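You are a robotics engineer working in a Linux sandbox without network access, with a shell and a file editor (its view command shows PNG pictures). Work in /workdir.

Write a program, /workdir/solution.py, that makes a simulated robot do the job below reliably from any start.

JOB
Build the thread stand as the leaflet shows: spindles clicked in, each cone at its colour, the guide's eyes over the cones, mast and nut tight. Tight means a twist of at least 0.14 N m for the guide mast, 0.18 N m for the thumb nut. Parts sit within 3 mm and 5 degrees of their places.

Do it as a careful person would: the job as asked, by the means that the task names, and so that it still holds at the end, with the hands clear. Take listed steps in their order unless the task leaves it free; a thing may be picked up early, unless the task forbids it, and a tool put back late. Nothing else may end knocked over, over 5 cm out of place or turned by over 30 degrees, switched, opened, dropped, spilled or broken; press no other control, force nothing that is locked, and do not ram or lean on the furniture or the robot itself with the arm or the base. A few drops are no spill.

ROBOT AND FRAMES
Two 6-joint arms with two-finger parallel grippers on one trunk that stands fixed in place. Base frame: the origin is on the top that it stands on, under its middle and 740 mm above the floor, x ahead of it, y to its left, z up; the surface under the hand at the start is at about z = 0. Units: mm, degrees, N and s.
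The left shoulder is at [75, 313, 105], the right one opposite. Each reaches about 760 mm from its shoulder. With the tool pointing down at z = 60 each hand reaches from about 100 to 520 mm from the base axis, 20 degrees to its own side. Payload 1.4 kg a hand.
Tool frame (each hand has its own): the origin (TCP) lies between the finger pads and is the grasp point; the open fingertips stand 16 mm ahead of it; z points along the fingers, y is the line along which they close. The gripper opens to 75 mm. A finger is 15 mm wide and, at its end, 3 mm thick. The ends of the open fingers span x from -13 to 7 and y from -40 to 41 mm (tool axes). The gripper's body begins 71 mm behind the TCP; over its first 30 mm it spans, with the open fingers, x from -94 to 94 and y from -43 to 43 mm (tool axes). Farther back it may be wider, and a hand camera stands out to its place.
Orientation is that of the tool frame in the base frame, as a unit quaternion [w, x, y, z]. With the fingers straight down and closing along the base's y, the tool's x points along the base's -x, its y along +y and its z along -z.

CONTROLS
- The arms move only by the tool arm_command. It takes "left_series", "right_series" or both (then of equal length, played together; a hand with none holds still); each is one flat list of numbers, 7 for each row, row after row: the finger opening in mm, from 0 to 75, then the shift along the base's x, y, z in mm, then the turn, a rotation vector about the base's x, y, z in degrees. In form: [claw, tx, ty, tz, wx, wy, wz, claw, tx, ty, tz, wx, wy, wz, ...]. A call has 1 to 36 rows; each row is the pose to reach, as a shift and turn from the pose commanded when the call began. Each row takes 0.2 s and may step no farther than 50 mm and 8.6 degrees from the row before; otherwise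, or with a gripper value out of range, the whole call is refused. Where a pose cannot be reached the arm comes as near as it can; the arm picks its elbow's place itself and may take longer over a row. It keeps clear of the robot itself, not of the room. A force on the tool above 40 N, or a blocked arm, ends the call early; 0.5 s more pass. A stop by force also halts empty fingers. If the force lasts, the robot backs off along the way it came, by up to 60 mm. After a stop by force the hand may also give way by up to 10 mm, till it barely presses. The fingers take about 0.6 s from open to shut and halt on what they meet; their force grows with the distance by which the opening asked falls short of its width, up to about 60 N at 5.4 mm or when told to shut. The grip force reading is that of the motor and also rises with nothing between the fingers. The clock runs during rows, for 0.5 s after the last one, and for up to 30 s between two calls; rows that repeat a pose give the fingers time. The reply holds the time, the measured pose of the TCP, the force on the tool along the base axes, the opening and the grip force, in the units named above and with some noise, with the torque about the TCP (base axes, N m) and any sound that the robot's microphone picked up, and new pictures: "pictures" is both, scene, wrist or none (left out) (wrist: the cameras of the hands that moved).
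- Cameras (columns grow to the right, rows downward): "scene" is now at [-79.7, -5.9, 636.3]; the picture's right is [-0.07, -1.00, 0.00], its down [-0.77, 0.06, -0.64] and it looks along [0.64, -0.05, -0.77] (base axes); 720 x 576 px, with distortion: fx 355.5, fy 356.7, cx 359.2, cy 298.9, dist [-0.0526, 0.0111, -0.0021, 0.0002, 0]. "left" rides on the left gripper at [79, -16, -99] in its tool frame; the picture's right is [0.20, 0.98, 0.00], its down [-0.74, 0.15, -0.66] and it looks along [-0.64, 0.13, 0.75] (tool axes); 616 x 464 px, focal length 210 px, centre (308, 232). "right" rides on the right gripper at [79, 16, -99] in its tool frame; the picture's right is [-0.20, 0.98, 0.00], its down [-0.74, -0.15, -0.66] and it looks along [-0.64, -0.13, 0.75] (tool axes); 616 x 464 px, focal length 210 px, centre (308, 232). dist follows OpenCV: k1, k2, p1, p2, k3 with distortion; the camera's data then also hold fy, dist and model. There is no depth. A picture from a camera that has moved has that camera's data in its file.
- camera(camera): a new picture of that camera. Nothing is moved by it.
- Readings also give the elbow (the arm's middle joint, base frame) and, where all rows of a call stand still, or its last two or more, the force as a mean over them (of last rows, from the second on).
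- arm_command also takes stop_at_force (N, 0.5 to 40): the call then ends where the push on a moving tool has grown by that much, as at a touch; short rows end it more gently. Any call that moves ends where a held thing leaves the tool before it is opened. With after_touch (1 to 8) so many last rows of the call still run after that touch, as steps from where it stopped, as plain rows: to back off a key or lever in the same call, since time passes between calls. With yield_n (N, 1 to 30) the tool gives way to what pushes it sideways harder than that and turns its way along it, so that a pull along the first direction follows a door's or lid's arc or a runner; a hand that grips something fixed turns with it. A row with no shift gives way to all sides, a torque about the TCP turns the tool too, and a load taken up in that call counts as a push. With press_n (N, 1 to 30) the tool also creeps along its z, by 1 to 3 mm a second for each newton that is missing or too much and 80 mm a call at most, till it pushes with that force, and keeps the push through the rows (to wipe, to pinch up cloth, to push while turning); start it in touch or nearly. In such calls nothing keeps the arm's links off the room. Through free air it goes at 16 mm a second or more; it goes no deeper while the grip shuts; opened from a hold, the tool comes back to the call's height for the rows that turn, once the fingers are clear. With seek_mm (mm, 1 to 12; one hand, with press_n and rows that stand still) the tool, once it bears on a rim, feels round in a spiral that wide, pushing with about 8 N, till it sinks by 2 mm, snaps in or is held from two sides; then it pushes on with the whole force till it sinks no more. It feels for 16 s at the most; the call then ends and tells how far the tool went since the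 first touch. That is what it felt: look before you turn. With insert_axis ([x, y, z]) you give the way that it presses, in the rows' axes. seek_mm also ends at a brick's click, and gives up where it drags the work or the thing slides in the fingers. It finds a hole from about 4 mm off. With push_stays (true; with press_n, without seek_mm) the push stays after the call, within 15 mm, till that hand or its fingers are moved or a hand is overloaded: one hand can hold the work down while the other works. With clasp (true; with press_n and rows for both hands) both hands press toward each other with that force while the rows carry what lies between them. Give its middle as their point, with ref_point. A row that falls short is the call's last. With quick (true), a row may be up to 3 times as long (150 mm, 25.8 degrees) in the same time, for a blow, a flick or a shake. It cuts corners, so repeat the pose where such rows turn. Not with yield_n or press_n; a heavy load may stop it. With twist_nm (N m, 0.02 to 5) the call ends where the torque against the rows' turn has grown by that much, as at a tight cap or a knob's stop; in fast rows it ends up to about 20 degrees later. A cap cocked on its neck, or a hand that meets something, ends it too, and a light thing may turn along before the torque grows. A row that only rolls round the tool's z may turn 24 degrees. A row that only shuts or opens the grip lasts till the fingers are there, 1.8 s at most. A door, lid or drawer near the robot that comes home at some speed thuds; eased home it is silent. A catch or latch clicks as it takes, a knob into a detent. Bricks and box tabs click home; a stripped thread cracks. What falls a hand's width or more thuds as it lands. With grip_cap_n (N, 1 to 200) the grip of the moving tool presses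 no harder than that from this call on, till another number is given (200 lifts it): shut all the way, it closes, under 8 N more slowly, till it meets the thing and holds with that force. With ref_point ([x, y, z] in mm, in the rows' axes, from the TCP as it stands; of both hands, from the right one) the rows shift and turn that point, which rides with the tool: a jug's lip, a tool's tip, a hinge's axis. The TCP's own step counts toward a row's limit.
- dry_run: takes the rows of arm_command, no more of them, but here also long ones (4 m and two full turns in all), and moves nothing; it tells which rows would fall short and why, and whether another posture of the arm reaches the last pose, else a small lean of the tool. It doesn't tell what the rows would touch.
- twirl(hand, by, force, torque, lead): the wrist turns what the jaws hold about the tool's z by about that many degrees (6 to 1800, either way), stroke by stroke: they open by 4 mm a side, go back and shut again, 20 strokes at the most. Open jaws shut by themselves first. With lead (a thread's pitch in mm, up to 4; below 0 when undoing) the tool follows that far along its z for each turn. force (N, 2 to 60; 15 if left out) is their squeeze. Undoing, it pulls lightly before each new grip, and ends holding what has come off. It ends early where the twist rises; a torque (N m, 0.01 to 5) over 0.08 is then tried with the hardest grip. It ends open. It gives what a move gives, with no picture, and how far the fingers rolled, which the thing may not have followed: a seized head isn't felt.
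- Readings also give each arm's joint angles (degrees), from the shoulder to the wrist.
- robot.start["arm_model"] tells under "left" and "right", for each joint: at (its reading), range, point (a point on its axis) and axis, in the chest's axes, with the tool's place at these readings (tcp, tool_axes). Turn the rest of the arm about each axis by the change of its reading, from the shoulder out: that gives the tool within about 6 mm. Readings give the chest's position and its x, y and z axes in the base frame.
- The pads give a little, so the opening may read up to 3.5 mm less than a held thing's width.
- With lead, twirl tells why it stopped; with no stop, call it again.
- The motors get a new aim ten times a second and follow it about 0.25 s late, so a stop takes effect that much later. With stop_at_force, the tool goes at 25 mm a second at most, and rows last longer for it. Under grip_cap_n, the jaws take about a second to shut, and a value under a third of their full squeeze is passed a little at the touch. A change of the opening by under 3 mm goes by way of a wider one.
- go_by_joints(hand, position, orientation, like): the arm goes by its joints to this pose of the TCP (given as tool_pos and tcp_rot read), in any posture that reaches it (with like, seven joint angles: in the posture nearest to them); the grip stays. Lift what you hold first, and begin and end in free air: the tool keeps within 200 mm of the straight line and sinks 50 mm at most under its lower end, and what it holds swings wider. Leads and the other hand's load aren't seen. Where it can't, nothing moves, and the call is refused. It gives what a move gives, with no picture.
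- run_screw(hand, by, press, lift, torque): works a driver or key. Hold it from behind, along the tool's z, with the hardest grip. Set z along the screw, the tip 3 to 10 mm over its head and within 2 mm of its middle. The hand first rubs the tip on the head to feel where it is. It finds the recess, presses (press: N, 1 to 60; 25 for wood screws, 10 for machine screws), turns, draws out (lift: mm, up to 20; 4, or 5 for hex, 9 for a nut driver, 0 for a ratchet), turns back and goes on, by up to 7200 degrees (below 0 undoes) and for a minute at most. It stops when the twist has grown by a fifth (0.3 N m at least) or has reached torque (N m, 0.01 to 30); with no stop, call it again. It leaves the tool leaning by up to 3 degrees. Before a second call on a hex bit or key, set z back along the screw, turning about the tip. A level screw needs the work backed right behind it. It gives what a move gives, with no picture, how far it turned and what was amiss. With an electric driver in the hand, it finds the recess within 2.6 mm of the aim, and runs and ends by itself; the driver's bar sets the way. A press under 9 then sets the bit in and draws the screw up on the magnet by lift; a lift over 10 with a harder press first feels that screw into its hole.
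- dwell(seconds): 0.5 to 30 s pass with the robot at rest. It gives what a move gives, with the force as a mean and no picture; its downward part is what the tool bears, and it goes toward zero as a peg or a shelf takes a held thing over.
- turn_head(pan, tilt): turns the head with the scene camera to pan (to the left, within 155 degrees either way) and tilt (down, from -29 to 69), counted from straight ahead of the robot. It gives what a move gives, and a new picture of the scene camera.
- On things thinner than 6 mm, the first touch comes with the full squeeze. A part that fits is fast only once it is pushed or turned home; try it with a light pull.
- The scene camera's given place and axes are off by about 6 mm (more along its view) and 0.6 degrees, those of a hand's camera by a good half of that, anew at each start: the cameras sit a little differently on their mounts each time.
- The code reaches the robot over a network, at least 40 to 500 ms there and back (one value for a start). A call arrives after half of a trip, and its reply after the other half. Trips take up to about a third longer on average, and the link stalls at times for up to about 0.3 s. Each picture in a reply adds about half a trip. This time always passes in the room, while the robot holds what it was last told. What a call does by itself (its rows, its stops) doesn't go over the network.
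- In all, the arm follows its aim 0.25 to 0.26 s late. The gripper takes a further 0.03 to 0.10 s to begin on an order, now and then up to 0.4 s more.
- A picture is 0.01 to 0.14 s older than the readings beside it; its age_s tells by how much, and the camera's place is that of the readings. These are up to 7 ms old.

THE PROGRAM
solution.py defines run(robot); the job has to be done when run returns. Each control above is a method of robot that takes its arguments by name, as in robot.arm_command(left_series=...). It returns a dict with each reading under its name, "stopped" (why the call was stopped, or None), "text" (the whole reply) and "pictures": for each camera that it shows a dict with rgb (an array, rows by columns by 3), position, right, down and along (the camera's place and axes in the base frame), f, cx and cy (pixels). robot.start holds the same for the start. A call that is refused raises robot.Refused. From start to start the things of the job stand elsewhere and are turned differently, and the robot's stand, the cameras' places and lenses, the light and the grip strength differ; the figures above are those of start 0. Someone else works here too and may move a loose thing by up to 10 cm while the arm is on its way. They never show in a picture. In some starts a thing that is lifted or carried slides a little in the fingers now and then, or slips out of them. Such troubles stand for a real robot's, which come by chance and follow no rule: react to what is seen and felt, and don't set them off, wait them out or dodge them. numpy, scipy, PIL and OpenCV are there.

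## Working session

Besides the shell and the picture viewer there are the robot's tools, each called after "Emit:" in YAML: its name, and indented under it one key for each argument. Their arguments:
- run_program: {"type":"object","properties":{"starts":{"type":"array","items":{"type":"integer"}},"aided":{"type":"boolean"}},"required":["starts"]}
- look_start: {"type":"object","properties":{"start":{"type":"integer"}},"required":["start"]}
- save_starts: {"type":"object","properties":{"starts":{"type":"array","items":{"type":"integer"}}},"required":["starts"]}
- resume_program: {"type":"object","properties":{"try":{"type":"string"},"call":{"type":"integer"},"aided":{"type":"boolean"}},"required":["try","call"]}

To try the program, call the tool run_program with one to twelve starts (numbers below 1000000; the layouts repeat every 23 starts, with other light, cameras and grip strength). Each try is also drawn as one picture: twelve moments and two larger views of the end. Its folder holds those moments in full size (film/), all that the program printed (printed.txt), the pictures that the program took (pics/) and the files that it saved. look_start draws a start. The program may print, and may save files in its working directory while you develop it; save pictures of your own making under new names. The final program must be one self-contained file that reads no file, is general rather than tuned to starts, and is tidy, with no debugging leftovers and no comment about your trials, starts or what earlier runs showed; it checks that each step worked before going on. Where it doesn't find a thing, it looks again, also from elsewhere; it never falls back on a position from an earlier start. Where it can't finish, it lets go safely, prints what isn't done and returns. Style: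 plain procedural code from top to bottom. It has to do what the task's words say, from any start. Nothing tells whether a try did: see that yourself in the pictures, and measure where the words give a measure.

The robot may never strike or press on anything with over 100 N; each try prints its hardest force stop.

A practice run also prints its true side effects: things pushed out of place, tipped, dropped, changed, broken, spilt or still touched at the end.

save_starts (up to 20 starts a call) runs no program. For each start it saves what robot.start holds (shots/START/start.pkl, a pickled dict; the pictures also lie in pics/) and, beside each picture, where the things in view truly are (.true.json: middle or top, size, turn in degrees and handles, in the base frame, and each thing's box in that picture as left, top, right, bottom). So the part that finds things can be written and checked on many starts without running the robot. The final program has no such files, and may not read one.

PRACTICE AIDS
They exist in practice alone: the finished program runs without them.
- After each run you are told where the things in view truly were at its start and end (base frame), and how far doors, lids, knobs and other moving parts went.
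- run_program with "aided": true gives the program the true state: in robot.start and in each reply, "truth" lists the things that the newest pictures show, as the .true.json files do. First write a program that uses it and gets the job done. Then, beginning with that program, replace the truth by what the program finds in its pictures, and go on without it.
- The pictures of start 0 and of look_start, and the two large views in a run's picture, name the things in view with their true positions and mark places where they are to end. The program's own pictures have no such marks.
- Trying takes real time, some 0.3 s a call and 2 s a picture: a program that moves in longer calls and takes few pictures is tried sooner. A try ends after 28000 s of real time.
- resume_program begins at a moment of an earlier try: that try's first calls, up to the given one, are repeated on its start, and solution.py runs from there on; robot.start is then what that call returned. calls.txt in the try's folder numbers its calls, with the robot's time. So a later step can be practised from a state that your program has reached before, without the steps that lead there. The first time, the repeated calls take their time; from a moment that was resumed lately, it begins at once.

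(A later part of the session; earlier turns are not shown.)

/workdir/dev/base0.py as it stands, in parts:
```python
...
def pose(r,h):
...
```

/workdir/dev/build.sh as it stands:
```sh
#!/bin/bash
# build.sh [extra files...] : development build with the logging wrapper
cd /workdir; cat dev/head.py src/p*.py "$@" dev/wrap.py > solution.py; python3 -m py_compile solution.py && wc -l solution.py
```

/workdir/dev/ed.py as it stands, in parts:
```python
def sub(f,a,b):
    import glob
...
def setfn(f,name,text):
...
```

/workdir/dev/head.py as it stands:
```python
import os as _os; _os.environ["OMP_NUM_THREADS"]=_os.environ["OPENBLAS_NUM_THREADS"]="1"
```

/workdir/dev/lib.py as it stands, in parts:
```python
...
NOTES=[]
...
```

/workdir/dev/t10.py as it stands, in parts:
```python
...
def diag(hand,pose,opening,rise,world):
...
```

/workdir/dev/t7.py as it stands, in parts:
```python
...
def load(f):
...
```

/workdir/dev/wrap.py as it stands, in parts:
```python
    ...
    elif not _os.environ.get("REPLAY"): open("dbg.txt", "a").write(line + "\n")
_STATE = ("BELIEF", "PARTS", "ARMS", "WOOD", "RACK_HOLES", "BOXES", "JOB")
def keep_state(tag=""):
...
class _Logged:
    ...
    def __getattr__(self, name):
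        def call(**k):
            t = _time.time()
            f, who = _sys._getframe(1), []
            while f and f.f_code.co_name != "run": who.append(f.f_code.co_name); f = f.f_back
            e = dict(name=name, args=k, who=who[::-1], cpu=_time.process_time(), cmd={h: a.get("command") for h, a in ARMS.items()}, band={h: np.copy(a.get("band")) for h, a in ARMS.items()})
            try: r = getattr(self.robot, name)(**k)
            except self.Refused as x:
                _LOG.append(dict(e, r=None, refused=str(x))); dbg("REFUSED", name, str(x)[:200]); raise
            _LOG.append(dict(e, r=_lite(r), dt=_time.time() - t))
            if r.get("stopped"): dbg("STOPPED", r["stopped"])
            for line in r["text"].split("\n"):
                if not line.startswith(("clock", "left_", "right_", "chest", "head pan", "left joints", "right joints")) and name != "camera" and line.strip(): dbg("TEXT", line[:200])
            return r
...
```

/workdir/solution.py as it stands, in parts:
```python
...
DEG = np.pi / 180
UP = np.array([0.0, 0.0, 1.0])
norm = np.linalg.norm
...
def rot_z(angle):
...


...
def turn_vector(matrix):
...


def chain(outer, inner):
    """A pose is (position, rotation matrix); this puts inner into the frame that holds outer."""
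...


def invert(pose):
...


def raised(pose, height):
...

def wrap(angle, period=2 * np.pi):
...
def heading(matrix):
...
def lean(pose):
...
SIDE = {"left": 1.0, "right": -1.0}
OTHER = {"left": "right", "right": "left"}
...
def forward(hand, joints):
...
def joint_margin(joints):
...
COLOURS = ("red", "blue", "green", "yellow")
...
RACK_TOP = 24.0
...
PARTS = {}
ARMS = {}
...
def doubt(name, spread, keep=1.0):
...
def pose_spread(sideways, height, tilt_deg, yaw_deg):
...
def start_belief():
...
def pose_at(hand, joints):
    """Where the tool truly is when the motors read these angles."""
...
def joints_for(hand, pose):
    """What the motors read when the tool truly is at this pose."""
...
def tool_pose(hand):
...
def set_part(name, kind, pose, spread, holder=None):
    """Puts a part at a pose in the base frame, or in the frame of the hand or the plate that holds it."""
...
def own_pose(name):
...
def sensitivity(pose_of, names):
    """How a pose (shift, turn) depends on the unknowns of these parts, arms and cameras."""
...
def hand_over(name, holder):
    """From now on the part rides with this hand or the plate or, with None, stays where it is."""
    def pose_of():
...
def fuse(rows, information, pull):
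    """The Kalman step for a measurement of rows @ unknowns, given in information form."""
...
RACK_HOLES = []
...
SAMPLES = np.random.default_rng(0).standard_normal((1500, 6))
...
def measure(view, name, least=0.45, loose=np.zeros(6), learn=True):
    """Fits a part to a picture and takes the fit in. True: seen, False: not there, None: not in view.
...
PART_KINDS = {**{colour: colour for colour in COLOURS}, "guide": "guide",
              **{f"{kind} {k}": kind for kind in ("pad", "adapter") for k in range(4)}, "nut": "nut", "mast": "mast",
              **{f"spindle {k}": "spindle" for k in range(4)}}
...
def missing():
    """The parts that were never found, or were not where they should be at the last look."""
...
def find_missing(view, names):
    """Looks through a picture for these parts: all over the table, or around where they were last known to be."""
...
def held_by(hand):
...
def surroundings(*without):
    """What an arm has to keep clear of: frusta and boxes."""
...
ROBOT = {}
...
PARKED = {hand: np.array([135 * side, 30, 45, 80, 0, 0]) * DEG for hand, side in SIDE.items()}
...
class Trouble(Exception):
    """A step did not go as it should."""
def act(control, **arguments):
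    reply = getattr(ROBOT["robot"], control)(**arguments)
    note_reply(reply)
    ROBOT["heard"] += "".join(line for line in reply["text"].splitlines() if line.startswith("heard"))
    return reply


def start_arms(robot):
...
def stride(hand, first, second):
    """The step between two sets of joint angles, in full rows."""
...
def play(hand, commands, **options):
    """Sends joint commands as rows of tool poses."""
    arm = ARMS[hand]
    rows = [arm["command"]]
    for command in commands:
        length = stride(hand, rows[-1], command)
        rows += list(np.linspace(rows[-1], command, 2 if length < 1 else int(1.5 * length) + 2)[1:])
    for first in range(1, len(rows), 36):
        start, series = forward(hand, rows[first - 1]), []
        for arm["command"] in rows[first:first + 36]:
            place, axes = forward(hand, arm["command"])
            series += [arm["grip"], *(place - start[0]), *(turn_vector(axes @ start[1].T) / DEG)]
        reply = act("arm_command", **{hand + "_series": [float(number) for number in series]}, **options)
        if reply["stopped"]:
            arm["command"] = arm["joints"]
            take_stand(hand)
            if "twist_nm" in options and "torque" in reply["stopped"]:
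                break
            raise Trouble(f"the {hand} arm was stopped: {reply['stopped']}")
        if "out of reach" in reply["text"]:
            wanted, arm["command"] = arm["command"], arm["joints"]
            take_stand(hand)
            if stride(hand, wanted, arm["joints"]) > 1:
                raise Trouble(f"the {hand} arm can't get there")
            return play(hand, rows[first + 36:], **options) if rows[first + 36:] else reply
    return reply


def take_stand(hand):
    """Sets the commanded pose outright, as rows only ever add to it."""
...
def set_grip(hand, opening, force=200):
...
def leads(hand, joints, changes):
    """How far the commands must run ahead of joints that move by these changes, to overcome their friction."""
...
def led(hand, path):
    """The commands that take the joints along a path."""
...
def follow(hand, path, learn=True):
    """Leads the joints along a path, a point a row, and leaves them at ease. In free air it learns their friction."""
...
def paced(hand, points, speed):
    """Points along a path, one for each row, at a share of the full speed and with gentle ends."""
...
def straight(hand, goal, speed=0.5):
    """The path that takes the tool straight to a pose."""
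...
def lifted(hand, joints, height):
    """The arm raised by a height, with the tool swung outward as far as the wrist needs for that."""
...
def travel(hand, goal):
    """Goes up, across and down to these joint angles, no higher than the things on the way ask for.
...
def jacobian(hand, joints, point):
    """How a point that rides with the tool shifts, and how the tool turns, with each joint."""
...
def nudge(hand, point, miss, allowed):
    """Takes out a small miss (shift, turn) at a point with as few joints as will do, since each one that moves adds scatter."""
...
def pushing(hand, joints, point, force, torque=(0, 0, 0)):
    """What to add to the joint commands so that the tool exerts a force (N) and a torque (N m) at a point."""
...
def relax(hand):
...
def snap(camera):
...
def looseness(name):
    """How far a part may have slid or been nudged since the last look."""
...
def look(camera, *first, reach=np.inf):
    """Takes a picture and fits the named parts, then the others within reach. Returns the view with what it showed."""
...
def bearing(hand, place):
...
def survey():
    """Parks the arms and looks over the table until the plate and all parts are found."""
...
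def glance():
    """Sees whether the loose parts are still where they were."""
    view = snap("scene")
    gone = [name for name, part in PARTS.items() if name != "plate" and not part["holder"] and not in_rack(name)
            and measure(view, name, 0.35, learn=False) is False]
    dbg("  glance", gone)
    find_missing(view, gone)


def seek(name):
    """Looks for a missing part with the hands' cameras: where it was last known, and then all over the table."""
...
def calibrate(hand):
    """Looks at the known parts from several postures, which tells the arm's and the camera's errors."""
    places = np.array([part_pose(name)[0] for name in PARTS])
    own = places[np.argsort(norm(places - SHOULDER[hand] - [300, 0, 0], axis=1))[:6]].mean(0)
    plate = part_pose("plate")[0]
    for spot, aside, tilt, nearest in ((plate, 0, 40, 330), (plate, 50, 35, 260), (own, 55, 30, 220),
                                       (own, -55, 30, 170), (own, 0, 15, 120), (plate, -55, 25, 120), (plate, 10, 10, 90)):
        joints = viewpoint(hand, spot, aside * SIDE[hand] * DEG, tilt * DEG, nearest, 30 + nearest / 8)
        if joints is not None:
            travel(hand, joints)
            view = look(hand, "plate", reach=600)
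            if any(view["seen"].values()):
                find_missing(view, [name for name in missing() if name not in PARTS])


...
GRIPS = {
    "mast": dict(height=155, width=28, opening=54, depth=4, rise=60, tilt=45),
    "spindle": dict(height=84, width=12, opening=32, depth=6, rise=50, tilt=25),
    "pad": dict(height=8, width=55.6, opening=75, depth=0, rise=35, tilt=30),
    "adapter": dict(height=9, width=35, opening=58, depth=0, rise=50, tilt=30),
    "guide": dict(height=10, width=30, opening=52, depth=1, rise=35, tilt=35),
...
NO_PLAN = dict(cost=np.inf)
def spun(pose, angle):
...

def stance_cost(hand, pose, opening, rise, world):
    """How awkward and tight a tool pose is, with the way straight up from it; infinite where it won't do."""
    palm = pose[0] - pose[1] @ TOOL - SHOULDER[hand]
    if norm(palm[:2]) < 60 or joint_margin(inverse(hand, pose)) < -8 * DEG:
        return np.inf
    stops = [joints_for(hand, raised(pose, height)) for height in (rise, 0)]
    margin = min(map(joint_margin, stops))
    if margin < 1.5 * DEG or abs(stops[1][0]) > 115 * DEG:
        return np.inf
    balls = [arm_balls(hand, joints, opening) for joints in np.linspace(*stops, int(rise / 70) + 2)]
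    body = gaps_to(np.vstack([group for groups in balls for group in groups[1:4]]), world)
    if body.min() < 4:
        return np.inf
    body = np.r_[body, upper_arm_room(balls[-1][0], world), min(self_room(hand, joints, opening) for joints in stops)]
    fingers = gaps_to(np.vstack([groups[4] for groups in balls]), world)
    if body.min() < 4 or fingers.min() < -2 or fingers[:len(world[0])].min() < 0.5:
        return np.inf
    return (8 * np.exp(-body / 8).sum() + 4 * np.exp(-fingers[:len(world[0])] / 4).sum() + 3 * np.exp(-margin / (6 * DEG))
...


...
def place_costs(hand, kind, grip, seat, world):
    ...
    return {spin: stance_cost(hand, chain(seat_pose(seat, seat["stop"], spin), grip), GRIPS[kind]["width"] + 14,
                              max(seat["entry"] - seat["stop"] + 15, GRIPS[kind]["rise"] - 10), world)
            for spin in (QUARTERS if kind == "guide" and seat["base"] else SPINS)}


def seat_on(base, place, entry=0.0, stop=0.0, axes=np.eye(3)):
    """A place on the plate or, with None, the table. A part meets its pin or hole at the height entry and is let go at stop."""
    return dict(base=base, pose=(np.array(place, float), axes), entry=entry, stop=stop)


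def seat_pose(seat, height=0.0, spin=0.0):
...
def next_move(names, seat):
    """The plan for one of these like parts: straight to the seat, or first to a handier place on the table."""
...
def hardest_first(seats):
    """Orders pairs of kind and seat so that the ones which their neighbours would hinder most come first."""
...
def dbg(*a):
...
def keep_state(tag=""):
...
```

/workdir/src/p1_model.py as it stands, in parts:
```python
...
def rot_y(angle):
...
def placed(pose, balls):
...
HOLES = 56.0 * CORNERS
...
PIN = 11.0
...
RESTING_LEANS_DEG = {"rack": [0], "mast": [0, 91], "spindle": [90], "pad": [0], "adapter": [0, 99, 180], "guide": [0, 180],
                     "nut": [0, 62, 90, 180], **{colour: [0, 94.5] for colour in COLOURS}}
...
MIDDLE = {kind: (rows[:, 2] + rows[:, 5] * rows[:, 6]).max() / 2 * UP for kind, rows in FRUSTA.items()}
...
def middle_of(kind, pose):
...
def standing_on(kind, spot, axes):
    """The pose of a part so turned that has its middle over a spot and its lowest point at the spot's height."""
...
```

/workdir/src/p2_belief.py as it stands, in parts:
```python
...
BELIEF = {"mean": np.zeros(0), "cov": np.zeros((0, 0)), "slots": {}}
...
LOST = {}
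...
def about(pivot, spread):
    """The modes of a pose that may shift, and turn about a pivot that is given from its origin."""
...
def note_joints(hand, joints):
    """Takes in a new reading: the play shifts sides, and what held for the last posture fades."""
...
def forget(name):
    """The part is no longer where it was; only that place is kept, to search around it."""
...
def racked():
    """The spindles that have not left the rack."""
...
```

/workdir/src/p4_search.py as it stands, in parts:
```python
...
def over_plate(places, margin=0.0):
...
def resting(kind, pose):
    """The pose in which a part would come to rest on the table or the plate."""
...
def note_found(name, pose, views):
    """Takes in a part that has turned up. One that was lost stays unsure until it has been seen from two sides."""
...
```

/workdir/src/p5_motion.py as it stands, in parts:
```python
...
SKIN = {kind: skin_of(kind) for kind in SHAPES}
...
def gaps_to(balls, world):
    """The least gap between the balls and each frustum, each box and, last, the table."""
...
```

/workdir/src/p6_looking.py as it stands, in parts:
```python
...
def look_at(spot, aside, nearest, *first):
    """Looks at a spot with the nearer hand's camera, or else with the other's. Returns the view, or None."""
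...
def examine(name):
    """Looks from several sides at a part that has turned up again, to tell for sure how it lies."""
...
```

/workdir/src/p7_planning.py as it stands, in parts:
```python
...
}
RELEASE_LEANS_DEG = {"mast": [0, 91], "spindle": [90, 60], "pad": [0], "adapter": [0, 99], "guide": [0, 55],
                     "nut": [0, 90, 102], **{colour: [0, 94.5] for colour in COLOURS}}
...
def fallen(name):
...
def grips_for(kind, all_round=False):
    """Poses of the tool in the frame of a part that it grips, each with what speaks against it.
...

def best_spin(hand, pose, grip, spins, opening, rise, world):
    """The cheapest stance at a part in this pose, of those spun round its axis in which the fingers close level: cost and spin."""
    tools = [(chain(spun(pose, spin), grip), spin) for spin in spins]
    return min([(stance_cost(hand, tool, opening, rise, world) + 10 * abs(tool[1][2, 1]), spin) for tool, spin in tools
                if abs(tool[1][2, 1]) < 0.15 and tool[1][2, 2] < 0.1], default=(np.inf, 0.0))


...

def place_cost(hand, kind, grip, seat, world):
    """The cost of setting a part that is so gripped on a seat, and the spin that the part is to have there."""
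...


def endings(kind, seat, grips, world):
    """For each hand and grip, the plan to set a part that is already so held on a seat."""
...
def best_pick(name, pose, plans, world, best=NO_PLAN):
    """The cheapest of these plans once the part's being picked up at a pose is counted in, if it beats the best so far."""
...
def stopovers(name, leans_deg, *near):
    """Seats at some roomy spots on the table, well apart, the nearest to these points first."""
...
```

```bash
cd /workdir && cat > src/p8_handling.py <<'EOF'
# ------------------------------------------------------------------ picking up

def miss_of(pose, goal):
    """The shift and turn from a pose to a goal."""
    return np.r_[goal[0] - pose[0], turn_vector(goal[1] @ pose[1].T)]


def height_over(name, seat):
    return (part_pose(name)[0] - seat_pose(seat)[0])[2]


def off_axis(name, seat):
    return norm((part_pose(name)[0] - seat_pose(seat)[0])[:2])


def aligned(name, seat, height):
    """The pose at a height over a seat that a part reaches with the least spin."""
    spin = heading(seat_pose(seat)[1].T @ part_pose(name)[1])
    return seat_pose(seat, height, spin - wrap(spin, np.pi / 2) * (name == "guide" and seat["base"] == "plate"))


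def settle(hand, pose_of, goal, spread, tries=7):
    """Nudges the arm until a pose that rides with the tool is within a spread of its goal. Returns the distance left."""
    allowed = np.diag(1 / spread)
    for count in range(tries):
        miss = miss_of(pose_of(), goal)
        dbg("   miss", miss[:3], miss[3:] / DEG)
        if norm(allowed @ miss) < 1 + 0.2 * max(count - 2, 0):
            break
        nudge(hand, pose_of()[0], miss, allowed)
    return norm(pose_of()[0] - goal[0])


def shift(hand, goal, speed, learn=True):
    follow(hand, straight(hand, goal, speed), learn)


def confirm(hand, name, reach, *also):
    """Looks whether a part is still where it was, and searches the same picture for those that are not."""
    holder, view = PARTS[name]["holder"], look(hand, *also, name, reach=reach)
    absent = [other for other, seen in view["seen"].items() if seen is False]
    gone = holder != "plate" and PARTS[name]["misses"] > (2 if holder == "rack" else 0)
    if gone:
        forget(name)
    find_missing(view, absent)
    if gone:
        EMPTY_SPOTS.append(LOST[name])
    if gone or set(also) & set(absent):
        raise Trouble(f"the {PART_KINDS[name]} is not where it was")


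def shut_on(hand, kind, force=200):
    set_grip(hand, 0, force)
    if abs(ARMS[hand]["gap"] + 1.5 - GRIPS[kind]["width"]) > 5:
        raise Trouble(f"the fingers missed the {kind}")


def note_grasp(hand, name):
    """The part now rides with the hand, and the shut fingers have centred it between them."""
    def pinched():
        return chain(own_pose(name), (GRIPS[PARTS[name]["kind"]]["height"] * UP, np.eye(3)))
    hand_over(name, hand)
    doubt(name, about(pinched()[0] - own_pose(name)[0], np.r_[0.7, 2.5, 0.7, np.array([2, 1.2, 2]) * DEG]))
    rates, (place, axes) = sensitivity(pinched, [name]), pinched()
    rows = np.array([rates[1], np.cross(axes[:, 2], [0, 1, 0]) @ rates[3:]])
    information = np.diag(1 / np.array([0.3, 0.4 * DEG]) ** 2)
    fuse(rows, information, -information @ [place[1], axes[1, 2]])
    PARTS[name]["misses"] = 0


def grasp(hand, name, grip):
    """Goes to a part, makes sure that it is there, and shuts the fingers on it."""
    kind, arm, rise = PARTS[name]["kind"], ARMS[hand], GRIPS[PARTS[name]["kind"]]["rise"]

    def aim(height=0.0):
        return raised(chain(part_pose(name), grip), height)
    arm["failed"].append(aim())
    park(OTHER[hand])
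    arm["grip"] = GRIPS[kind]["opening"]
    travel(hand, joints_for(hand, aim(rise)))
    confirm(hand, name, 280, *filter(None, [PARTS[name]["holder"]]))
    if stance_cost(hand, aim(6), arm["grip"] - 6, 0, surroundings(name), 5) == np.inf:
        raise Trouble(f"something is in the way to the {kind}")
    if norm(miss_of(tool_pose(hand), aim())[:2]) > 8:
        shift(hand, aim(rise - 10), 0.3)
    shift(hand, aim(3), 0.3)
    confirm(hand, name, 0)
    if settle(hand, lambda: tool_pose(hand), aim(), pose_spread(1.2, 1.2, 1.5, 4)) > 5:
        raise Trouble(f"the fingers don't get to the {kind}")
    shut_on(hand, kind)
    dbg("gap", arm["gap"], miss_of(tool_pose(hand), aim())[:3])
    arm["failed"].pop()
    note_grasp(hand, name)


def check_hold(hand, *also):
    """Makes sure that the part is still in the fingers, and sees how it lies there. Returns the view."""
    name = held_by(hand)
    before = own_pose(name)  # dbg
    if ARMS[hand]["gap"] + 1.5 < 0.7 * GRIPS[PART_KINDS[name]]["width"]:
        raise Trouble(f"the {PART_KINDS[name]} has slipped")
    view = look(hand, name, *also, reach=0)
    if not view["seen"][name]:
        measure(view, name, 0.55, 3.5 * looseness(name))
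    dbg("  held", ARMS[hand]["gap"], PARTS[name]["misses"], miss_of(before, own_pose(name)) / np.r_[1, 1, 1, DEG, DEG, DEG])
    if PARTS[name]["misses"] > 2:
        raise Trouble(f"the {PART_KINDS[name]} has shifted in the fingers")
    if view["seen"].get("plate") is False:
        raise Trouble("the base plate is not where it was")
    return view


def draw_out(hand, name):
    """Draws a gripped spindle straight out of its hole, and makes sure that the rack stays behind."""
    hole, rack = seat_on("rack", RACK_HOLES[name] - PIN * UP), part_pose("rack")
    dbg("  draw", lean(part_pose(name)) / DEG, miss_of(part_pose(name), aligned(name, hole, 0))[:3])
    if lean(part_pose(name)) > 1.2 * DEG:
        settle(hand, lambda: part_pose(name), aligned(name, hole, 1), pose_spread(1.2, 3, 0.9, 10), 3)
    start = tool_pose(hand)
    shift(hand, raised(start, 26), 0.15)
    measure(check_hold(hand), "rack", loose=about(rack[1] @ RACK_HOLES[name], pose_spread(3, 15, 4, 2)))
    dbg("  drawn", height_over(name, hole), miss_of(rack, part_pose("rack")) / np.r_[1, 1, 1, DEG, DEG, DEG], PARTS["rack"]["misses"])
    if height_over(name, hole) < PIN and seat_pose(hole, PIN)[0][2] > RACK_TOP + 8:
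        shift(hand, start, 0.15)
        hand_over(name, "rack")
        note_found("rack", rack, [])
        raise Trouble("the rack came up with the spindle")


def pick(hand, name, grip):
    from_rack = name in racked()
    grasp(hand, name, grip)
    if from_rack:
        draw_out(hand, name)
    else:
        shift(hand, raised(tool_pose(hand), GRIPS[PARTS[name]["kind"]]["rise"]), 0.3)
        check_hold(hand)


# ------------------------------------------------------------------ setting down

PLAY = {"mast": 1.4, "spindle": 1.5, "pad": 1.6, "adapter": 1.6, "guide": 1.0, "nut": 1.2, **{colour: 3.5 for colour in COLOURS}}
AIMS = np.vstack([np.zeros(3), 1.4 * SAMPLES[:300, :3] * [1, 1, 0], -1.4 * SAMPLES[:300, :3] * [1, 1, 0]])


def carrying(hand, goal):
    """The tool's pose that brings the held part to a pose."""
    return chain(goal, invert(own_pose(held_by(hand))))


def occupant(kind, seat):
    """The part of this kind that is already on the seat's pin or in its hole, if any."""
    return next((name for name, part in PARTS.items() if part["kind"] == kind and part["holder"] and off_axis(name, seat) < 8
                 and height_over(name, seat) < seat["entry"] - 2.5 and lean(part_pose(name)) < 15 * DEG), None)


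def bring_over(hand, name, seat):
    """Carries the held part over its seat. Returns the spin that it is to have there."""
    cost, spin = place_cost(hand, PARTS[name]["kind"], invert(own_pose(name)), seat, surroundings(name), 3)
    if cost == np.inf:
        raise Trouble(f"the {PARTS[name]['kind']} is held so that it can't be set in place")
    travel(hand, joints_for(hand, carrying(hand, seat_pose(seat, seat["entry"] + 15, spin))))
    return spin


def mouth_of(seat, spin, stack):
    """The pose in which a part meets its hole, or the tip of the pin that stands among the parts of this stack."""
    place, axes = seat_pose(seat, seat["entry"], spin)
    for foot, pin in (part_pose(name) for name in stack if PARTS[name]["kind"] in ("mast", "spindle")):
        place = foot + pin[:, 2] * (place - foot)[2]
    return place, axes


def try_entry(hand, name, goal, stack):
    """Pushes the held part gently down from a pose at the mouth of its seat, and tells whether it has gone in."""
    enough = 3.7 if name == "nut" else 5.2
    for push in (8, 11) if name == "mast" else (8, 11, 14):
        shift(hand, carrying(hand, raised(goal, -push)), 0.08, learn=False)
        miss = miss_of(part_pose(name), goal)
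        dbg("  lowered", -miss[:3], ARMS[hand]["force"])
        if miss[2] > enough:
            check_hold(hand, "plate", *stack)
            miss = miss_of(part_pose(name), goal)
            dbg("  seen at", -miss[:3], lean(part_pose(name)) / DEG)
            if miss[2] > enough - 0.8 and norm(miss[:2]) < 5:
                return True
        if miss[2] < 1.5 or norm(miss[:2]) > 1 + PLAY[PART_KINDS[name]] and miss[2] < 3:
            break
    return False


def insert(hand, name, seat):
    """Brings the held part to its seat and starts it in the hole or on the pin.

    Each time that it stays on the rim, that spot becomes unlikely, and the likeliest one left is tried.
    """
    kind, spin, odds = PARTS[name]["kind"], bring_over(hand, name, seat), np.ones(len(AIMS))
    spread = (pose_spread(0.6, 2.5, 1.5, 1.5) if kind == "guide" else pose_spread(2.2, 6, 4, 20) if kind in COLOURS else
              pose_spread(0.9, 3, 2, 10) if kind in ("pad", "adapter") else pose_spread(0.6, 2.5, 1, 10))
    stack = [other for other, part in PARTS.items() if part["holder"] == "plate" and off_axis(other, seat) < 10]
    check_hold(hand, "plate", *stack)
    for attempt in range(12):
        chances = np.exp(-(norm(AIMS - AIMS[:, None], axis=2) / PLAY[kind]) ** 2) @ odds
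        aim = AIMS[np.argmax(chances) if attempt else 0], np.eye(3)
        shift(hand, carrying(hand, raised(chain(aim, mouth_of(seat, spin, stack)), 4)), 0.2)
        check_hold(hand, "plate", *stack)
        goal = chain(aim, mouth_of(seat, spin, stack))
        dbg("  aim", aim[0][:2], (mouth_of(seat, spin, stack)[0] - seat_pose(seat)[0])[:2])
        settle(hand, lambda: part_pose(name), raised(goal, 3), spread)
        if try_entry(hand, name, goal, stack):
            return
        tried = part_pose(name)[0] - mouth_of(seat, spin, stack)[0]
        odds *= 1 - 0.8 * np.exp(-(norm((AIMS - tried)[:, :2], axis=1) / PLAY[kind]) ** 4)
    raise Trouble(f"the {kind} does not go on")


def withdraw(hand, height):
    joints = ARMS[hand]["joints"]
    follow(hand, paced(hand, [lifted(hand, joints, part) for part in np.linspace(0, height, 6)], 0.4))


def let_go(hand, kind):
    """Opens the fingers and draws them up, clear of a part of this kind."""
    set_grip(hand, max(min(GRIPS[kind]["width"] + 18, 75), ARMS[hand]["grip"]))
    withdraw(hand, GRIPS[kind]["rise"])


def set_down(hand, name, seat):
    """Sets the held part on the table."""
    kind = PARTS[name]["kind"]
    bring_over(hand, name, seat)
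    look(hand, name, reach=0)
    shift(hand, carrying(hand, aligned(name, seat, 5)), 0.2)
    settle(hand, lambda: part_pose(name), aligned(name, seat, 5), pose_spread(5, 2, 1.5, 10))
    shift(hand, carrying(hand, aligned(name, seat, -3)), 0.08, learn=False)
    set_part(name, kind, resting(kind, part_pose(name)), pose_spread(4, 0.1, 0.1, 3), pivot=MIDDLE[kind][2])
    let_go(hand, kind)
    confirm(hand, name, 220)


# ------------------------------------------------------------------ fastening

def press(hand, point, force):
    """Presses straight down at a point for a moment."""
    joints = ARMS[hand]["joints"]
    way = np.linalg.solve(jacobian(hand, joints, point), np.r_[-UP, 0, 0, 0])
    rest, push = joints + leads(hand, joints, way), pushing(hand, joints, point, -force * UP)
    play(hand, [rest + share * push for share in (0.2, 0.4, 0.6, 0.8, 1, 1)])
    dbg("  press", force, ARMS[hand]["force"], miss_of(pose_at(hand, joints), tool_pose(hand))[:3])
    relax(hand)


def click_in(hand, name, seat):
    """Presses a spindle, harder and harder, until it is heard to click."""
    shift(hand, carrying(hand, aligned(name, seat, 0)), 0.08, learn=False)
    for force in (6, 9, 13, 18):
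        press(hand, part_pose(name)[0], force)
        if "snap" in ROBOT["heard"] or "click" in ROBOT["heard"]:
            seat["fast"] = True
            hand_over(name, "plate")
            let_go(hand, "spindle")
            return
        check_hold(hand, "plate")
        if height_over(name, seat) > PIN - 4:
            break
    raise Trouble("the spindle does not click in")


def slide_on(hand, name, seat):
    """Takes a part down its pin, as far as there is room for the hand, and lets it go well centred."""
    shift(hand, carrying(hand, aligned(name, seat, max(seat["stop"] - 2, 3))), 0.17, learn=False)
    if not seat["stop"]:
        check_hold(hand, "plate")
        spread = pose_spread(1.5, 1.5, 2, 0.6) if name == "guide" else pose_spread(0.9, 1.5, 1.5, 10)
        settle(hand, lambda: part_pose(name), aligned(name, seat, 2), spread, 5)
    dbg("  down", miss_of(seat_pose(seat, seat["stop"]), part_pose(name))[:3], ARMS[hand]["force"])
    hand_over(name, "plate")
    let_go(hand, PARTS[name]["kind"])


def holds_twist(hand, point):
    """Whether the gripped part stands firm against a steady clockwise twist well above the one asked for."""
    set_grip(hand, 0)
    joints = ARMS[hand]["joints"]
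    way = np.linalg.solve(jacobian(hand, joints, point), np.r_[0, 0, 0, -UP])
    for torque in (0.35, 0.5, 0.65):
        rest, twist = joints + leads(hand, joints, way), pushing(hand, joints, point, 0 * UP, -torque * UP)
        play(hand, [rest + 0.7 * twist] + [rest + twist] * 3)
        dbg("  twist", torque, ARMS[hand]["torque"], ARMS[hand]["force"], miss_of(pose_at(hand, joints), tool_pose(hand))[5] / DEG)
        firm = ARMS[hand]["torque"][2] > 0.38
        if firm:
            break
    relax(hand)
    return firm


def screw_on(hand, name, seat):
    """Turns a part down its thread, stroke by stroke, until it is tight."""
    kind = PARTS[name]["kind"]
    shift(hand, carrying(hand, aligned(name, seat, max(height_over(name, seat) - 6, 0))), 0.08, learn=False)
    grip, middle = invert(own_pose(name)), bearing(hand, seat_pose(seat)[0])
    grip = chain((np.zeros(3), rot_z(np.arctan2(grip[1][0, 1], grip[1][1, 1]))), grip)
    set_part(name, kind, raised(seat["pose"], height_over(name, seat)), pose_spread(0.2, 1.5, 0.2, 0), "plate")

    def joints_at(angle):
        return joints_for(hand, chain((part_pose(name)[0], rot_z(angle)), grip))

    def arc(end, speed):
        across = tool_pose(hand)[1][:, 1]
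        now = middle + wrap(np.arctan2(-across[0], across[1]) - middle)
        return paced(hand, [joints_at(angle) for angle in np.linspace(now, end, 30)], speed)

    def end_of_arc(step):
        angle, world = middle, surroundings(name)
        while abs(angle - middle) < 80 * DEG and joint_margin(joints_at(angle + step)) > 5 * DEG and stance_cost(
                hand, pose_at(hand, joints_at(angle + step)), GRIPS[kind]["opening"], 0, world) < 9:
            angle += step
        return angle
    first, last, stops = end_of_arc(2 * DEG), end_of_arc(-2 * DEG), 0
    dbg("screw", height_over(name, seat), first / DEG, last / DEG)
    for stroke in range(45):
        shut_on(hand, kind, 30)
        place, path = part_pose(name)[0], arc(last, 0.6 if height_over(name, seat) < 1.8 else 0.9)
        commands = [command + pushing(hand, joints, place, -2 * UP) for command, joints in zip(led(hand, path), path)]
        stopped = play(hand, commands + [commands[-1], path[-1] + ARMS[hand]["ease"]], twist_nm=0.25)["stopped"]
        dbg("  stroke", stroke, ARMS[hand]["torque"], miss_of(seat_pose(seat), chain(tool_pose(hand), invert(grip)))[:3], ARMS[hand]["gap"])
        stops = stops + 1 if stopped else 0
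        tight = stopped and (holds_twist(hand, place) or stops > 2)
        set_grip(hand, GRIPS[kind]["width"] + 18)
        doubt(name, about(0 * UP, pose_spread(0, 0.7, 0, 0)))
        if stopped or stroke % 2 == 0:
            look(hand, *(["mast", "guide"] if kind == "nut" else []), name, "plate", reach=0)
            dbg("  height", height_over(name, seat))
        if tight and height_over(name, seat) < 2:
            seat["fast"] = True
            withdraw(hand, GRIPS[kind]["rise"])
            return
        if stops > 4:
            raise Trouble(f"the {kind} jams before it is down")
        follow(hand, arc(first, 1))
    raise Trouble(f"the {kind} does not get tight")


def sits_well(name, seat, limit):
    """Whether a part on the plate is within so many millimetres of its place, and the guide's eyes as well."""
    place, axes = own_pose(name)
    miss, askew = place - seat["pose"][0], abs(wrap(heading(axes), np.pi / 2)) * norm(HOLES[0]) * (name == "guide")
    return max(norm(miss[:2]), abs(miss[2]) - 0.7, askew) < limit and lean((place, axes)) < 3.5 * DEG


def inspect(name, seat, hand=None):
    """Sees how a part sits that was let go on its pin or in its hole, and from other sides too where in doubt."""
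    kind, seen = PART_KINDS[name], False
    spread = (pose_spread(0.2, 2, 0.4, 0) if kind in ("mast", "spindle", "nut") else
              pose_spread(2 if kind in COLOURS else 0.6, 3, 1, 3))
    set_part(name, kind, spun(seat["pose"], heading(own_pose(name)[1]) if name in PARTS else 0), spread, "plate")
    for aside in (0, 40, -40):
        view = (look(hand, "plate", name, reach=220) if hand and not aside else
                look_at(middle_of(kind, seat_pose(seat)), aside, 70, "plate", name))
        if view and (view["seen"][name] or measure(view, name, 0.6, about(0 * UP, pose_spread(1, seat["entry"] / 3, 4, 12)))):
            seen = True
        dbg("PLACED", name, seen, own_pose(name)[0] - seat["pose"][0], lean(own_pose(name)) / DEG, wrap(heading(own_pose(name)[1]), np.pi / 2) / DEG)
        if seen and sits_well(name, seat, 1.8):
            return
    if not seen and not seat["fast"] and (PARTS[name]["misses"] or not hand):
        forget(name)


EOF
cat > src/p9_job.py <<'EOF'
# ------------------------------------------------------------------ the job

STEPS = ("mast", "spindles", "felt pads", "adapters", "cones", "guide", "thumb nut")


def available(kind):
    """The parts of a kind that are at hand, after a search for any that are missing and a close look at any in doubt."""
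    names = [name for name in PART_KINDS if PART_KINDS[name] == kind and PARTS.get(name, {}).get("holder") != "plate"]
    for _ in range(4):
        wanted = set(names + ["rack"] * (kind == "spindle")) & set(missing())
        if wanted or PARTS["plate"]["misses"]:
            survey()
            seek(sorted(wanted))
        unsure = [name for name, part in PARTS.items() if part["unsure"]]
        for name in unsure:
            examine(name)
        if all(name in PARTS for name in unsure):
            break
    return [name for name in names if name in PARTS and not {name, PARTS[name]["holder"]} & set(missing())]


def fetch(kind, seat):
    """Gets a part of this kind into a hand so that it can be set on the seat, if need be by way of handier places."""
    glance()
    for _ in range(6):
        names, plan = available(kind), NO_PLAN
        strays = [name for name in names if name in LOST or fallen(name)]
        for choice in (strays, [name for name in names if name not in strays]):
            if choice and plan is NO_PLAN:
                plan = next_move(choice, seat)
        if plan is NO_PLAN:
            raise Trouble(f"there is no way to get hold of the {kind}" if names else f"no {kind} is to be found")
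        dbg("PLAN", plan["name"], plan["hand"], plan["cost"], np.arctan2(-plan["grip"][1][2, 0], -plan["grip"][1][2, 2]) / DEG, part_pose(plan["name"])[0], plan["seat"]["pose"][0])
        pick(plan["hand"], plan["name"], plan["grip"])
        if plan["seat"] is seat:
            return
        set_down(plan["hand"], plan["name"], plan["seat"])
    raise Trouble(f"the {kind} can't be brought to its place")


def regrasp(name, seat):
    """Takes hold again of a part that is on its seat's pin or in its hole."""
    kind, world = PARTS[name]["kind"], surroundings(name)
    plan = best_pick(name, part_pose(name), endings(kind, dict(seat, entry=0), grips_for(kind), world), world)
    if plan is NO_PLAN:
        raise Trouble(f"there is no way to get hold of the {kind} again")
    dbg("REGRASP", name, plan["hand"], plan["cost"])
    grasp(plan["hand"], name, plan["grip"])


def put_aside(hand, name):
    """Sets the held part down nearby, in the way that suits the grip on it."""
    kind, grip, world = PARTS[name]["kind"], invert(own_pose(name)), surroundings(name)
    set_down(hand, name, min(stopovers(name, RELEASE_LEANS_DEG[kind], part_pose(name)[0]),
                             key=lambda stop: place_cost(hand, kind, grip, stop, world, 3)[0] + 10 * lean(stop["pose"])))


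def free_hands(kind, seat, keep=False):
    """Lets go of all after a step has gone wrong; only with keep, a part that is still well held stays in its hand."""
    for hand, arm in ARMS.items():
        name = held_by(hand)
        if name:
            set_grip(hand, 0)
        if name and name == occupant(kind, seat):
            hand_over(name, "plate")
        elif name and arm["gap"] < 4:
            forget(name)
            snap(hand), snap("scene")  # dbg
        elif name and not keep:
            put_aside(hand, name)
        if not held_by(hand) and not parked(hand):
            let_go(hand, kind)


def recover(kind, seat, keep):
    """Frees the hands and looks where everything is. A part that was lost at its seat may have dropped into place."""
    free_hands(kind, seat, keep)
    if not any(map(held_by, SIDE)):
        look("scene")
        name = occupant(kind, seat) or next((name for name, spot in LOST.items() if name not in PARTS and PART_KINDS[name] == kind
                                             and norm((spot - seat_pose(seat)[0])[:2]) < 30), None)
        if name and not PARTS["plate"]["misses"]:
            inspect(name, seat)
        survey()


def install(kind, seat, fasten):
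    """Puts a part of this kind in its place unless one sits well there, and tries again after anything that goes wrong."""
    troubles = []
    for attempt in range(12):
        keep_state(f"{kind} {seat['pose'][0]}")
        try:
            if attempt - 1 in troubles:
                recover(kind, seat, keep=len(troubles) % 2)
            name = occupant(kind, seat)
            if name and (seat["fast"] or fasten is slide_on) and sits_well(name, seat, min(2 + 0.15 * attempt, 3)):
                return
            if name:
                regrasp(name, seat)
            elif not any(map(held_by, SIDE)):
                fetch(kind, seat)
                ROBOT["heard"] = ""
            hand = next(filter(held_by, SIDE))
            if not name:
                name = held_by(hand)
                insert(hand, name, seat)
            fasten(hand, name, seat)
            inspect(name, seat, hand)
        except Trouble as trouble:
            print(f"Trying again, as {trouble}.")
            dbg("TROUBLE", trouble)
            troubles.append(attempt)
    persist(free_hands, kind, seat)
    raise Trouble(f"the {kind} could not be put in its place")


def persist(action, *arguments):
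    """Does something, and begins it anew a few times if it goes wrong."""
    for _ in range(3):
        try:
            return action(*arguments)
        except Trouble as trouble:
            print(f"Trying again, as {trouble}.")
            dbg("TROUBLE", trouble)
    return action(*arguments)


def leaflet():
    """For each of STEPS, the kinds of its parts with their seats, and the way to fasten them."""
    return [([("mast", seat_on("plate", 0 * UP, 13))], screw_on),
            ([("spindle", seat_on("plate", hole - PIN * UP, PIN)) for hole in HOLES], click_in),
            ([("pad", seat_on("plate", hole, 95, 32)) for hole in HOLES], slide_on),
            ([("adapter", seat_on("plate", hole + 10 * UP, 85, 22)) for hole in HOLES], slide_on),
            ([(colour, seat_on("plate", hole + 10 * UP, 85)) for colour, hole in zip(PARTS["plate"]["colours"], HOLES)], slide_on),
            ([("guide", seat_on("plate", 165 * UP, 26))], slide_on),
            ([("nut", seat_on("plate", 181 * UP, 10))], screw_on)]


def run(robot):
    start_belief()
    start_arms(robot)
    undone = list(STEPS)
    try:
        for hand in SIDE:
            persist(park_high, hand)
        persist(survey)
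        for hand in SIDE:
            persist(calibrate, hand)
        dbg("missing", missing())
        persist(seek, [name for name in missing() if name not in PARTS])
        for seats, fasten in leaflet():
            for kind, seat in hardest_first(seats) + seats:
                install(kind, seat, fasten)
            print(f"Done: {undone.pop(0)}.")
    except Trouble as trouble:
        print(f"Stopped, as {trouble}. Not done: {', '.join(undone)}.")
    try:
        for hand in SIDE:
            if not held_by(hand):
                persist(park, hand)
    except Trouble as trouble:
        print(f"An arm is not parked, as {trouble}.")
    look("scene")  # dbg
EOF
cd dev && python3 - <<'EOF'
from ed import *
sub('p5','''    reply = getattr(ROBOT["robot"], control)(**arguments)
''','''    try:
        reply = getattr(ROBOT["robot"], control)(**arguments)
    except ROBOT["robot"].Refused as refusal:
        raise Trouble(f"the robot refused a call: {refusal}")
''')
sub('p5','''        for arm["command"] in rows[first:first + 36]:
            place, axes = forward(hand, arm["command"])
''','''        for command in rows[first:first + 36]:
            place, axes = forward(hand, command)
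''')
sub('p5','''        if reply["stopped"]:
            arm["command"] = arm["joints"]
            take_stand(hand)
''','''        arm["command"] = command
        if reply["stopped"]:
            take_stand(hand, arm["joints"])
''')
sub('p5','''            wanted, arm["command"] = arm["command"], arm["joints"]
            take_stand(hand)
            if stride(hand, wanted, arm["joints"]) > 1:
''','''            take_stand(hand, arm["joints"])
            if stride(hand, command, arm["joints"]) > 1:
''')
setfn('p5','take_stand','''def take_stand(hand, joints):
    """Sets the commanded pose outright, as rows only ever add to it."""
    ARMS[hand]["command"] = joints
    place, axes = forward(hand, joints)
    try:
        act("go_by_joints", hand=hand, position=place.tolist(),
            orientation=np.roll(Rotation.from_matrix(axes).as_quat(), 1).tolist())
    except Trouble:
        pass
''')
setfn('p5','park','''def parked(hand):
    return abs(ARMS[hand]["joints"] - PARKED[hand]).max() < 5 * DEG


def park(hand):
    if not parked(hand):
        travel(hand, PARKED[hand])
''')
sub('p7','''def stance_cost(hand, pose, opening, rise, world):
    """How awkward and tight a tool pose is, with the way straight up from it; infinite where it won't do.
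''','''def stance_cost(hand, pose, opening, rise, world, leeway=0.0):
    """How awkward and tight a tool pose is, with the way straight up from it; infinite where it won't do even with some leeway.
''')
sub('p7','if margin < 1.5 * DEG or','if margin < (1.5 - 0.5 * leeway) * DEG or')
sub('p7','''    if body.min() < 4:
''','''    if body.min() < 4 - leeway:
''')
sub('p7','if body.min() < 4 or fingers.min() < -2 or fingers[:len(world[0])].min() < 0.5:','if min(body.min() - 4, fingers.min() + 2, fingers[:len(world[0])].min() - 0.5) < -leeway:')
sub('p7','def best_spin(hand, pose, grip, spins, opening, rise, world):','def best_spin(hand, pose, grip, spins, opening, rise, world, leeway=0.0):')
sub('p7','stance_cost(hand, tool, opening, rise, world) + 10','stance_cost(hand, tool, opening, rise, world, leeway) + 10')
sub('p7','def place_cost(hand, kind, grip, seat, world):','def place_cost(hand, kind, grip, seat, world, leeway=0.0):')
sub('p7','GRIPS[kind]["rise"] - 10), world)','GRIPS[kind]["rise"] - 10), world, leeway)')
sub('p7','entry=entry, stop=stop)','entry=entry, stop=stop, fast=False)')
sub('p7','"adapter": [0, 99],','"adapter": [0, 99, 120],')
sub('p6','''    gone = [name for name, part in PARTS.items() if name != "plate" and not part["holder"]
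            and measure(view, name, 0.35, learn=False) is False]
''','''    gone = [name for name, part in PARTS.items() if not part["holder"] and measure(view, name, 0.35, learn=False) is False]
''')
sub('p6','''    plate = part_pose("plate")[0]
    for spot''','''    plate = part_pose("plate")[0]
    park(OTHER[hand])
    for spot''')
EOF
cd .. && sed -i 's/^    take_stand(hand)$/    take_stand(hand, ARMS[hand]["command"])/' src/p5*.py && grep -n "take_stand" src/*.py; cat dev/ed.py; dev/build.sh; python3 -m pyflakes solution.py 2>&1 | head
```

```text
src/p5_motion.py:135:            take_stand(hand, arm["joints"])
src/p5_motion.py:140:            take_stand(hand, arm["joints"])
src/p5_motion.py:147:def take_stand(hand, joints):
src/p5_motion.py:245:    take_stand(hand, ARMS[hand]["command"])
src/p5_motion.py:263:    take_stand(hand, ARMS[hand]["command"])
def sub(f,a,b):
    import glob
    f=glob.glob(f'/workdir/src/{f}*')[0] if '/' not in f else f
    s=open(f).read(); assert s.count(a)==1,(f,s.count(a),a); open(f,'w').write(s.replace(a,b))
def setfn(f,name,text):
    import glob,re
    f=glob.glob(f'/workdir/src/{f}*')[0]; s=open(f).read()
    m=re.search(r'^def '+name+r'\(.*?(?=\n\n\n|\Z)',s,re.S|re.M); assert m,name
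    open(f,'w').write(s[:m.start()]+text.strip('\n')+s[m.end():] if text else s[:m.start()]+s[m.end()+3:])
2236 solution.py
python3.13: No module named pyflakes
```

```bash
cd /workdir/dev && python3 - <<'EOF'
from ed import *
sub('p8','stance_cost(hand, aim(6), arm["grip"] - 6, 0, surroundings(name), 5)','stance_cost(hand, aim(), arm["grip"], 0, surroundings(name), 4)')
sub('p8','if miss[2] > enough - 0.8 and norm(miss[:2]) < 5:','if miss[2] > enough - 0.8 and norm(miss[:2]) < 3.5 + play:')
sub('p8','if miss[2] < 1.5 or norm(miss[:2]) > 1 + PLAY[PART_KINDS[name]] and miss[2] < 3:','if miss[2] < (3 if norm(miss[:2]) > 1 + play else 1.5):')
sub('p8','    enough = 3.7 if name == "nut" else 5.2\n','    enough, play = 3.7 if name == "nut" else 5.2, PLAY[PART_KINDS[name]]\n')
setfn('p8','occupant','''def occupant(kind, seat):
    """The part of this kind that is already on the seat's pin or in its hole, if any."""
    for name, part in PARTS.items():
        started = part["holder"] in SIDE and height_over(name, seat) < seat["entry"] - 2.5
        if part["kind"] == kind and off_axis(name, seat) < 12 and (started or part["holder"] == "plate"):
            return name
    return None
''')
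sub('p8','''    raise Trouble(f"the {kind} does not go on")''','''    shift(hand, raised(tool_pose(hand), 15), 0.2)
    raise Trouble(f"the {kind} does not go on")''')
sub('p9','''        look("scene")
        name = occ''','''        glance()
        name = occ''')
setfn('p9','put_aside','''def put_aside(hand, name):
    """Sets the held part down nearby, in the first posture that the grip on it allows."""
    kind, grip, world = PARTS[name]["kind"], invert(own_pose(name)), surroundings(name)
    for lean_deg in RELEASE_LEANS_DEG[kind] + [lean(part_pose(name)) / DEG]:
        for stop in stopovers(name, [lean_deg], part_pose(name)[0]):
            if place_cost(hand, kind, grip, stop, world)[0] < 20:
                return set_down(hand, name, stop)
    raise Trouble(f"there is no place to set the {kind} down")
''')
sub('/workdir/dev/wrap.py','"RACK_HOLES", "BOXES", "JOB")','"LOST", "EMPTY_SPOTS", "BOXES")\n_CAP = 5400\n_T0 = _time.time()')
sub('/workdir/dev/wrap.py','''            t = _time.time()
            f, who''','''            t = _time.time()
            if t - _T0 > _CAP and not _os.environ.get("REPLAY"): raise RuntimeError("dev time cap")
            f, who''')
EOF
cat > smoke.py <<'EOF'
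"""Kinematic stand-in for the robot: finds Python errors and planning dead ends. smoke.py RUN:START ...  (env DROP=p: random drops)"""
__name__='x'
exec(open('t7.py').read())
import collections
def keep_state(*a): pass
CL=[0,0]; rng=np.random.default_rng(int(os.environ.get('SEED',0))); DROP=float(os.environ.get('DROP',0)); FELL={}
def play(hand,commands,**o):
    arm=ARMS[hand]; arm['command']=commands[-1]; note_joints(hand,commands[-1]-arm['ease']); CL[0]+=1; CL[1]+=.5+.2*len(commands)
    arm['force']=np.zeros(3); arm['torque']=np.array([0,0,.5]); ROBOT['heard']='snap'
    arm['gap']=arm['grip']
    if arm['grip']==0:
        p=tool_pose(hand)[0]; n=min((n for n in PARTS if n not in('plate','rack')),key=lambda n:norm(chain(part_pose(n),(GRIPS[PARTS[n]['kind']]['height']*UP,I))[0]-p)); arm['gap']=GRIPS[PARTS[n]['kind']]['width']-1.5
        if held_by(hand) in FELL: arm['gap']=0
        elif held_by(hand) and rng.random()<DROP:
            if rng.random()<.5: FELL[n]=part_pose(n)[0]; arm['gap']=0; raise Trouble('drop '+n)
            raise Trouble('force '+n)
        if 'twist_nm' in o:
            BELIEF['mean'][BELIEF['slots'][n][2]]-=1; return dict(stopped='torque')
    return dict(stopped=None)
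def act(*a,**k): pass
def take_stand(h,j): pass
def snap(c): return {}
def look(c,*f,reach=0): return dict(seen=collections.defaultdict(lambda:all(n not in FELL for n in f),plate=True))
def measure(v,n,*a,**k): return n not in FELL
def find_missing(v,names):
    for n in list(FELL):
      if n in missing():
        k=PART_KINDS[n]; a=rng.choice(RESTING_LEANS_DEG[k][:1 if k=='guide' else 9])
        for _ in range(500):
            sp=(FELL[n]+rng.normal(0,50,3))*[1,1,0]; P=standing_on(k,sp+17*over_plate(sp)*UP,rot_z(rng.uniform(0,7))@rot_y(a*DEG))
            if gaps_to(placed(P,SKIN[k]),surroundings(n))[:-1].min()>-1: break
        print('  fell',n,a,sp.round()); set_part(n,k,P,pose_spread(1,1,1,1)); PARTS[n]['unsure']=True; PARTS[n]['P']=P; KEPT[n]=P; del FELL[n]
KEPT={}
def locate(n,views,r): set_part(n,PART_KINDS[n],KEPT[n],pose_spread(1,1,1,1))
for i in sys.argv[1:]:
    load(i); NOTES.clear(); t0=time.time(); CL[:]=0,0; ROBOT['pan']=5; FELL.clear()
    for a in ARMS.values(): a.update(command=a['joints'],ease=np.zeros(6),friction=np.ones(6),gap=75)
    try:
      for seats,fasten in leaflet():
        for kind,seat in hardest_first(seats):
            if any(p['kind']==kind and p['holder']!='plate' for p in PARTS.values()): install(kind,seat,fasten)
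            else: set_part(next(n for n in PART_KINDS if PART_KINDS[n]==kind and n not in PARTS),kind,seat['pose'],pose_spread(1,1,1,1),'plate')
      for h in SIDE: park(h)
    except Trouble as x: print('FAILED',x)
    print(i,CL,'cpu',round(time.time()-t0),'tight travels',[round(n[3]) for n in NOTES if n[0]=='  travel' and n[3]<0],'screw',[round(n[2]-n[3]) for n in NOTES if n[0]=='screw'],[(n[1],round(n[3])) for n in NOTES if n[0]=='PLAN' and n[3]>7],flush=True)
EOF
export OMP_NUM_THREADS=1 OPENBLAS_NUM_THREADS=1
(timeout 550 python3 smoke.py 17:47 17:49 17:54 > /tmp/s1.txt 2>&1 &) ; DROP=0.04 timeout 550 python3 smoke.py 17:52 17:55 17:58 > /tmp/s2.txt 2>&1; cat /tmp/s1.txt /tmp/s2.txt
```

```text
17:47 [234, 547.6000000000003] cpu 19 tight travels [] screw [128, 102] [('adapter 1', 7)]
Trying again, as no nut is to be found.
Trying again, as no nut is to be found.
Trying again, as no nut is to be found.
Trying again, as no nut is to be found.
Trying again, as no nut is to be found.
Trying again, as no nut is to be found.
Trying again, as no nut is to be found.
Trying again, as no nut is to be found.
Trying again, as no nut is to be found.
Trying again, as no nut is to be found.
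Trying again, as no nut is to be found.
Trying again, as no nut is to be found.
FAILED the nut could not be put in its place
17:49 [469, 1865.1000000000054] cpu 37 tight travels [] screw [138] [('pad 2', 7)]
17:54 [251, 641.0999999999999] cpu 21 tight travels [] screw [148, 118] [('nut', 7)]
Trying again, as force mast.
Trying again, as force spindle 0.
Trying again, as force spindle 0.
Trying again, as drop spindle 1.
  fell spindle 1 90 [280. 226.   0.]
Trying again, as force yellow.
Trying again, as force green.
Trying again, as force green.
17:52 [298, 754.5999999999995] cpu 32 tight travels [] screw [128, 102] [('spindle 1', 14)]
Trying again, as drop spindle 3.
  fell spindle 3 90 [385.  10.  -0.]
Trying again, as force pad 0.
17:55 [273, 729.6999999999992] cpu 30 tight travels [] screw [144, 120] [('spindle 3', 17), ('spindle 3', 9)]
Trying again, as force spindle 0.
Trying again, as drop adapter 1.
  fell adapter 1 99 [176. -70.   0.]
Trying again, as there is no way to get hold of the adapter.
Trying again, as there is no way to get hold of the adapter.
Trying again, as there is no way to get hold of the adapter.
Trying again, as there is no way to get hold of the adapter.
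Trying again, as there is no way to get hold of the adapter.
Trying again, as there is no way to get hold of the adapter.
Trying again, as there is no way to get hold of the adapter.
Trying again, as there is no way to get hold of the adapter.
Trying again, as there is no way to get hold of the adapter.
Trying again, as there is no way to get hold of the adapter.
Trying again, as there is no way to get hold of the adapter.
Trying again, as there is no way to get hold of the adapter.
FAILED the adapter could not be put in its place
17:58 [185, 517.6999999999997] cpu 195 tight travels [] screw [142] []
```

```bash
cd /workdir && dev/build.sh && df -h /workdir | tail -1
```

```text
2246 solution.py
/dev/vda        252G  3.6G   78G   5% /
```

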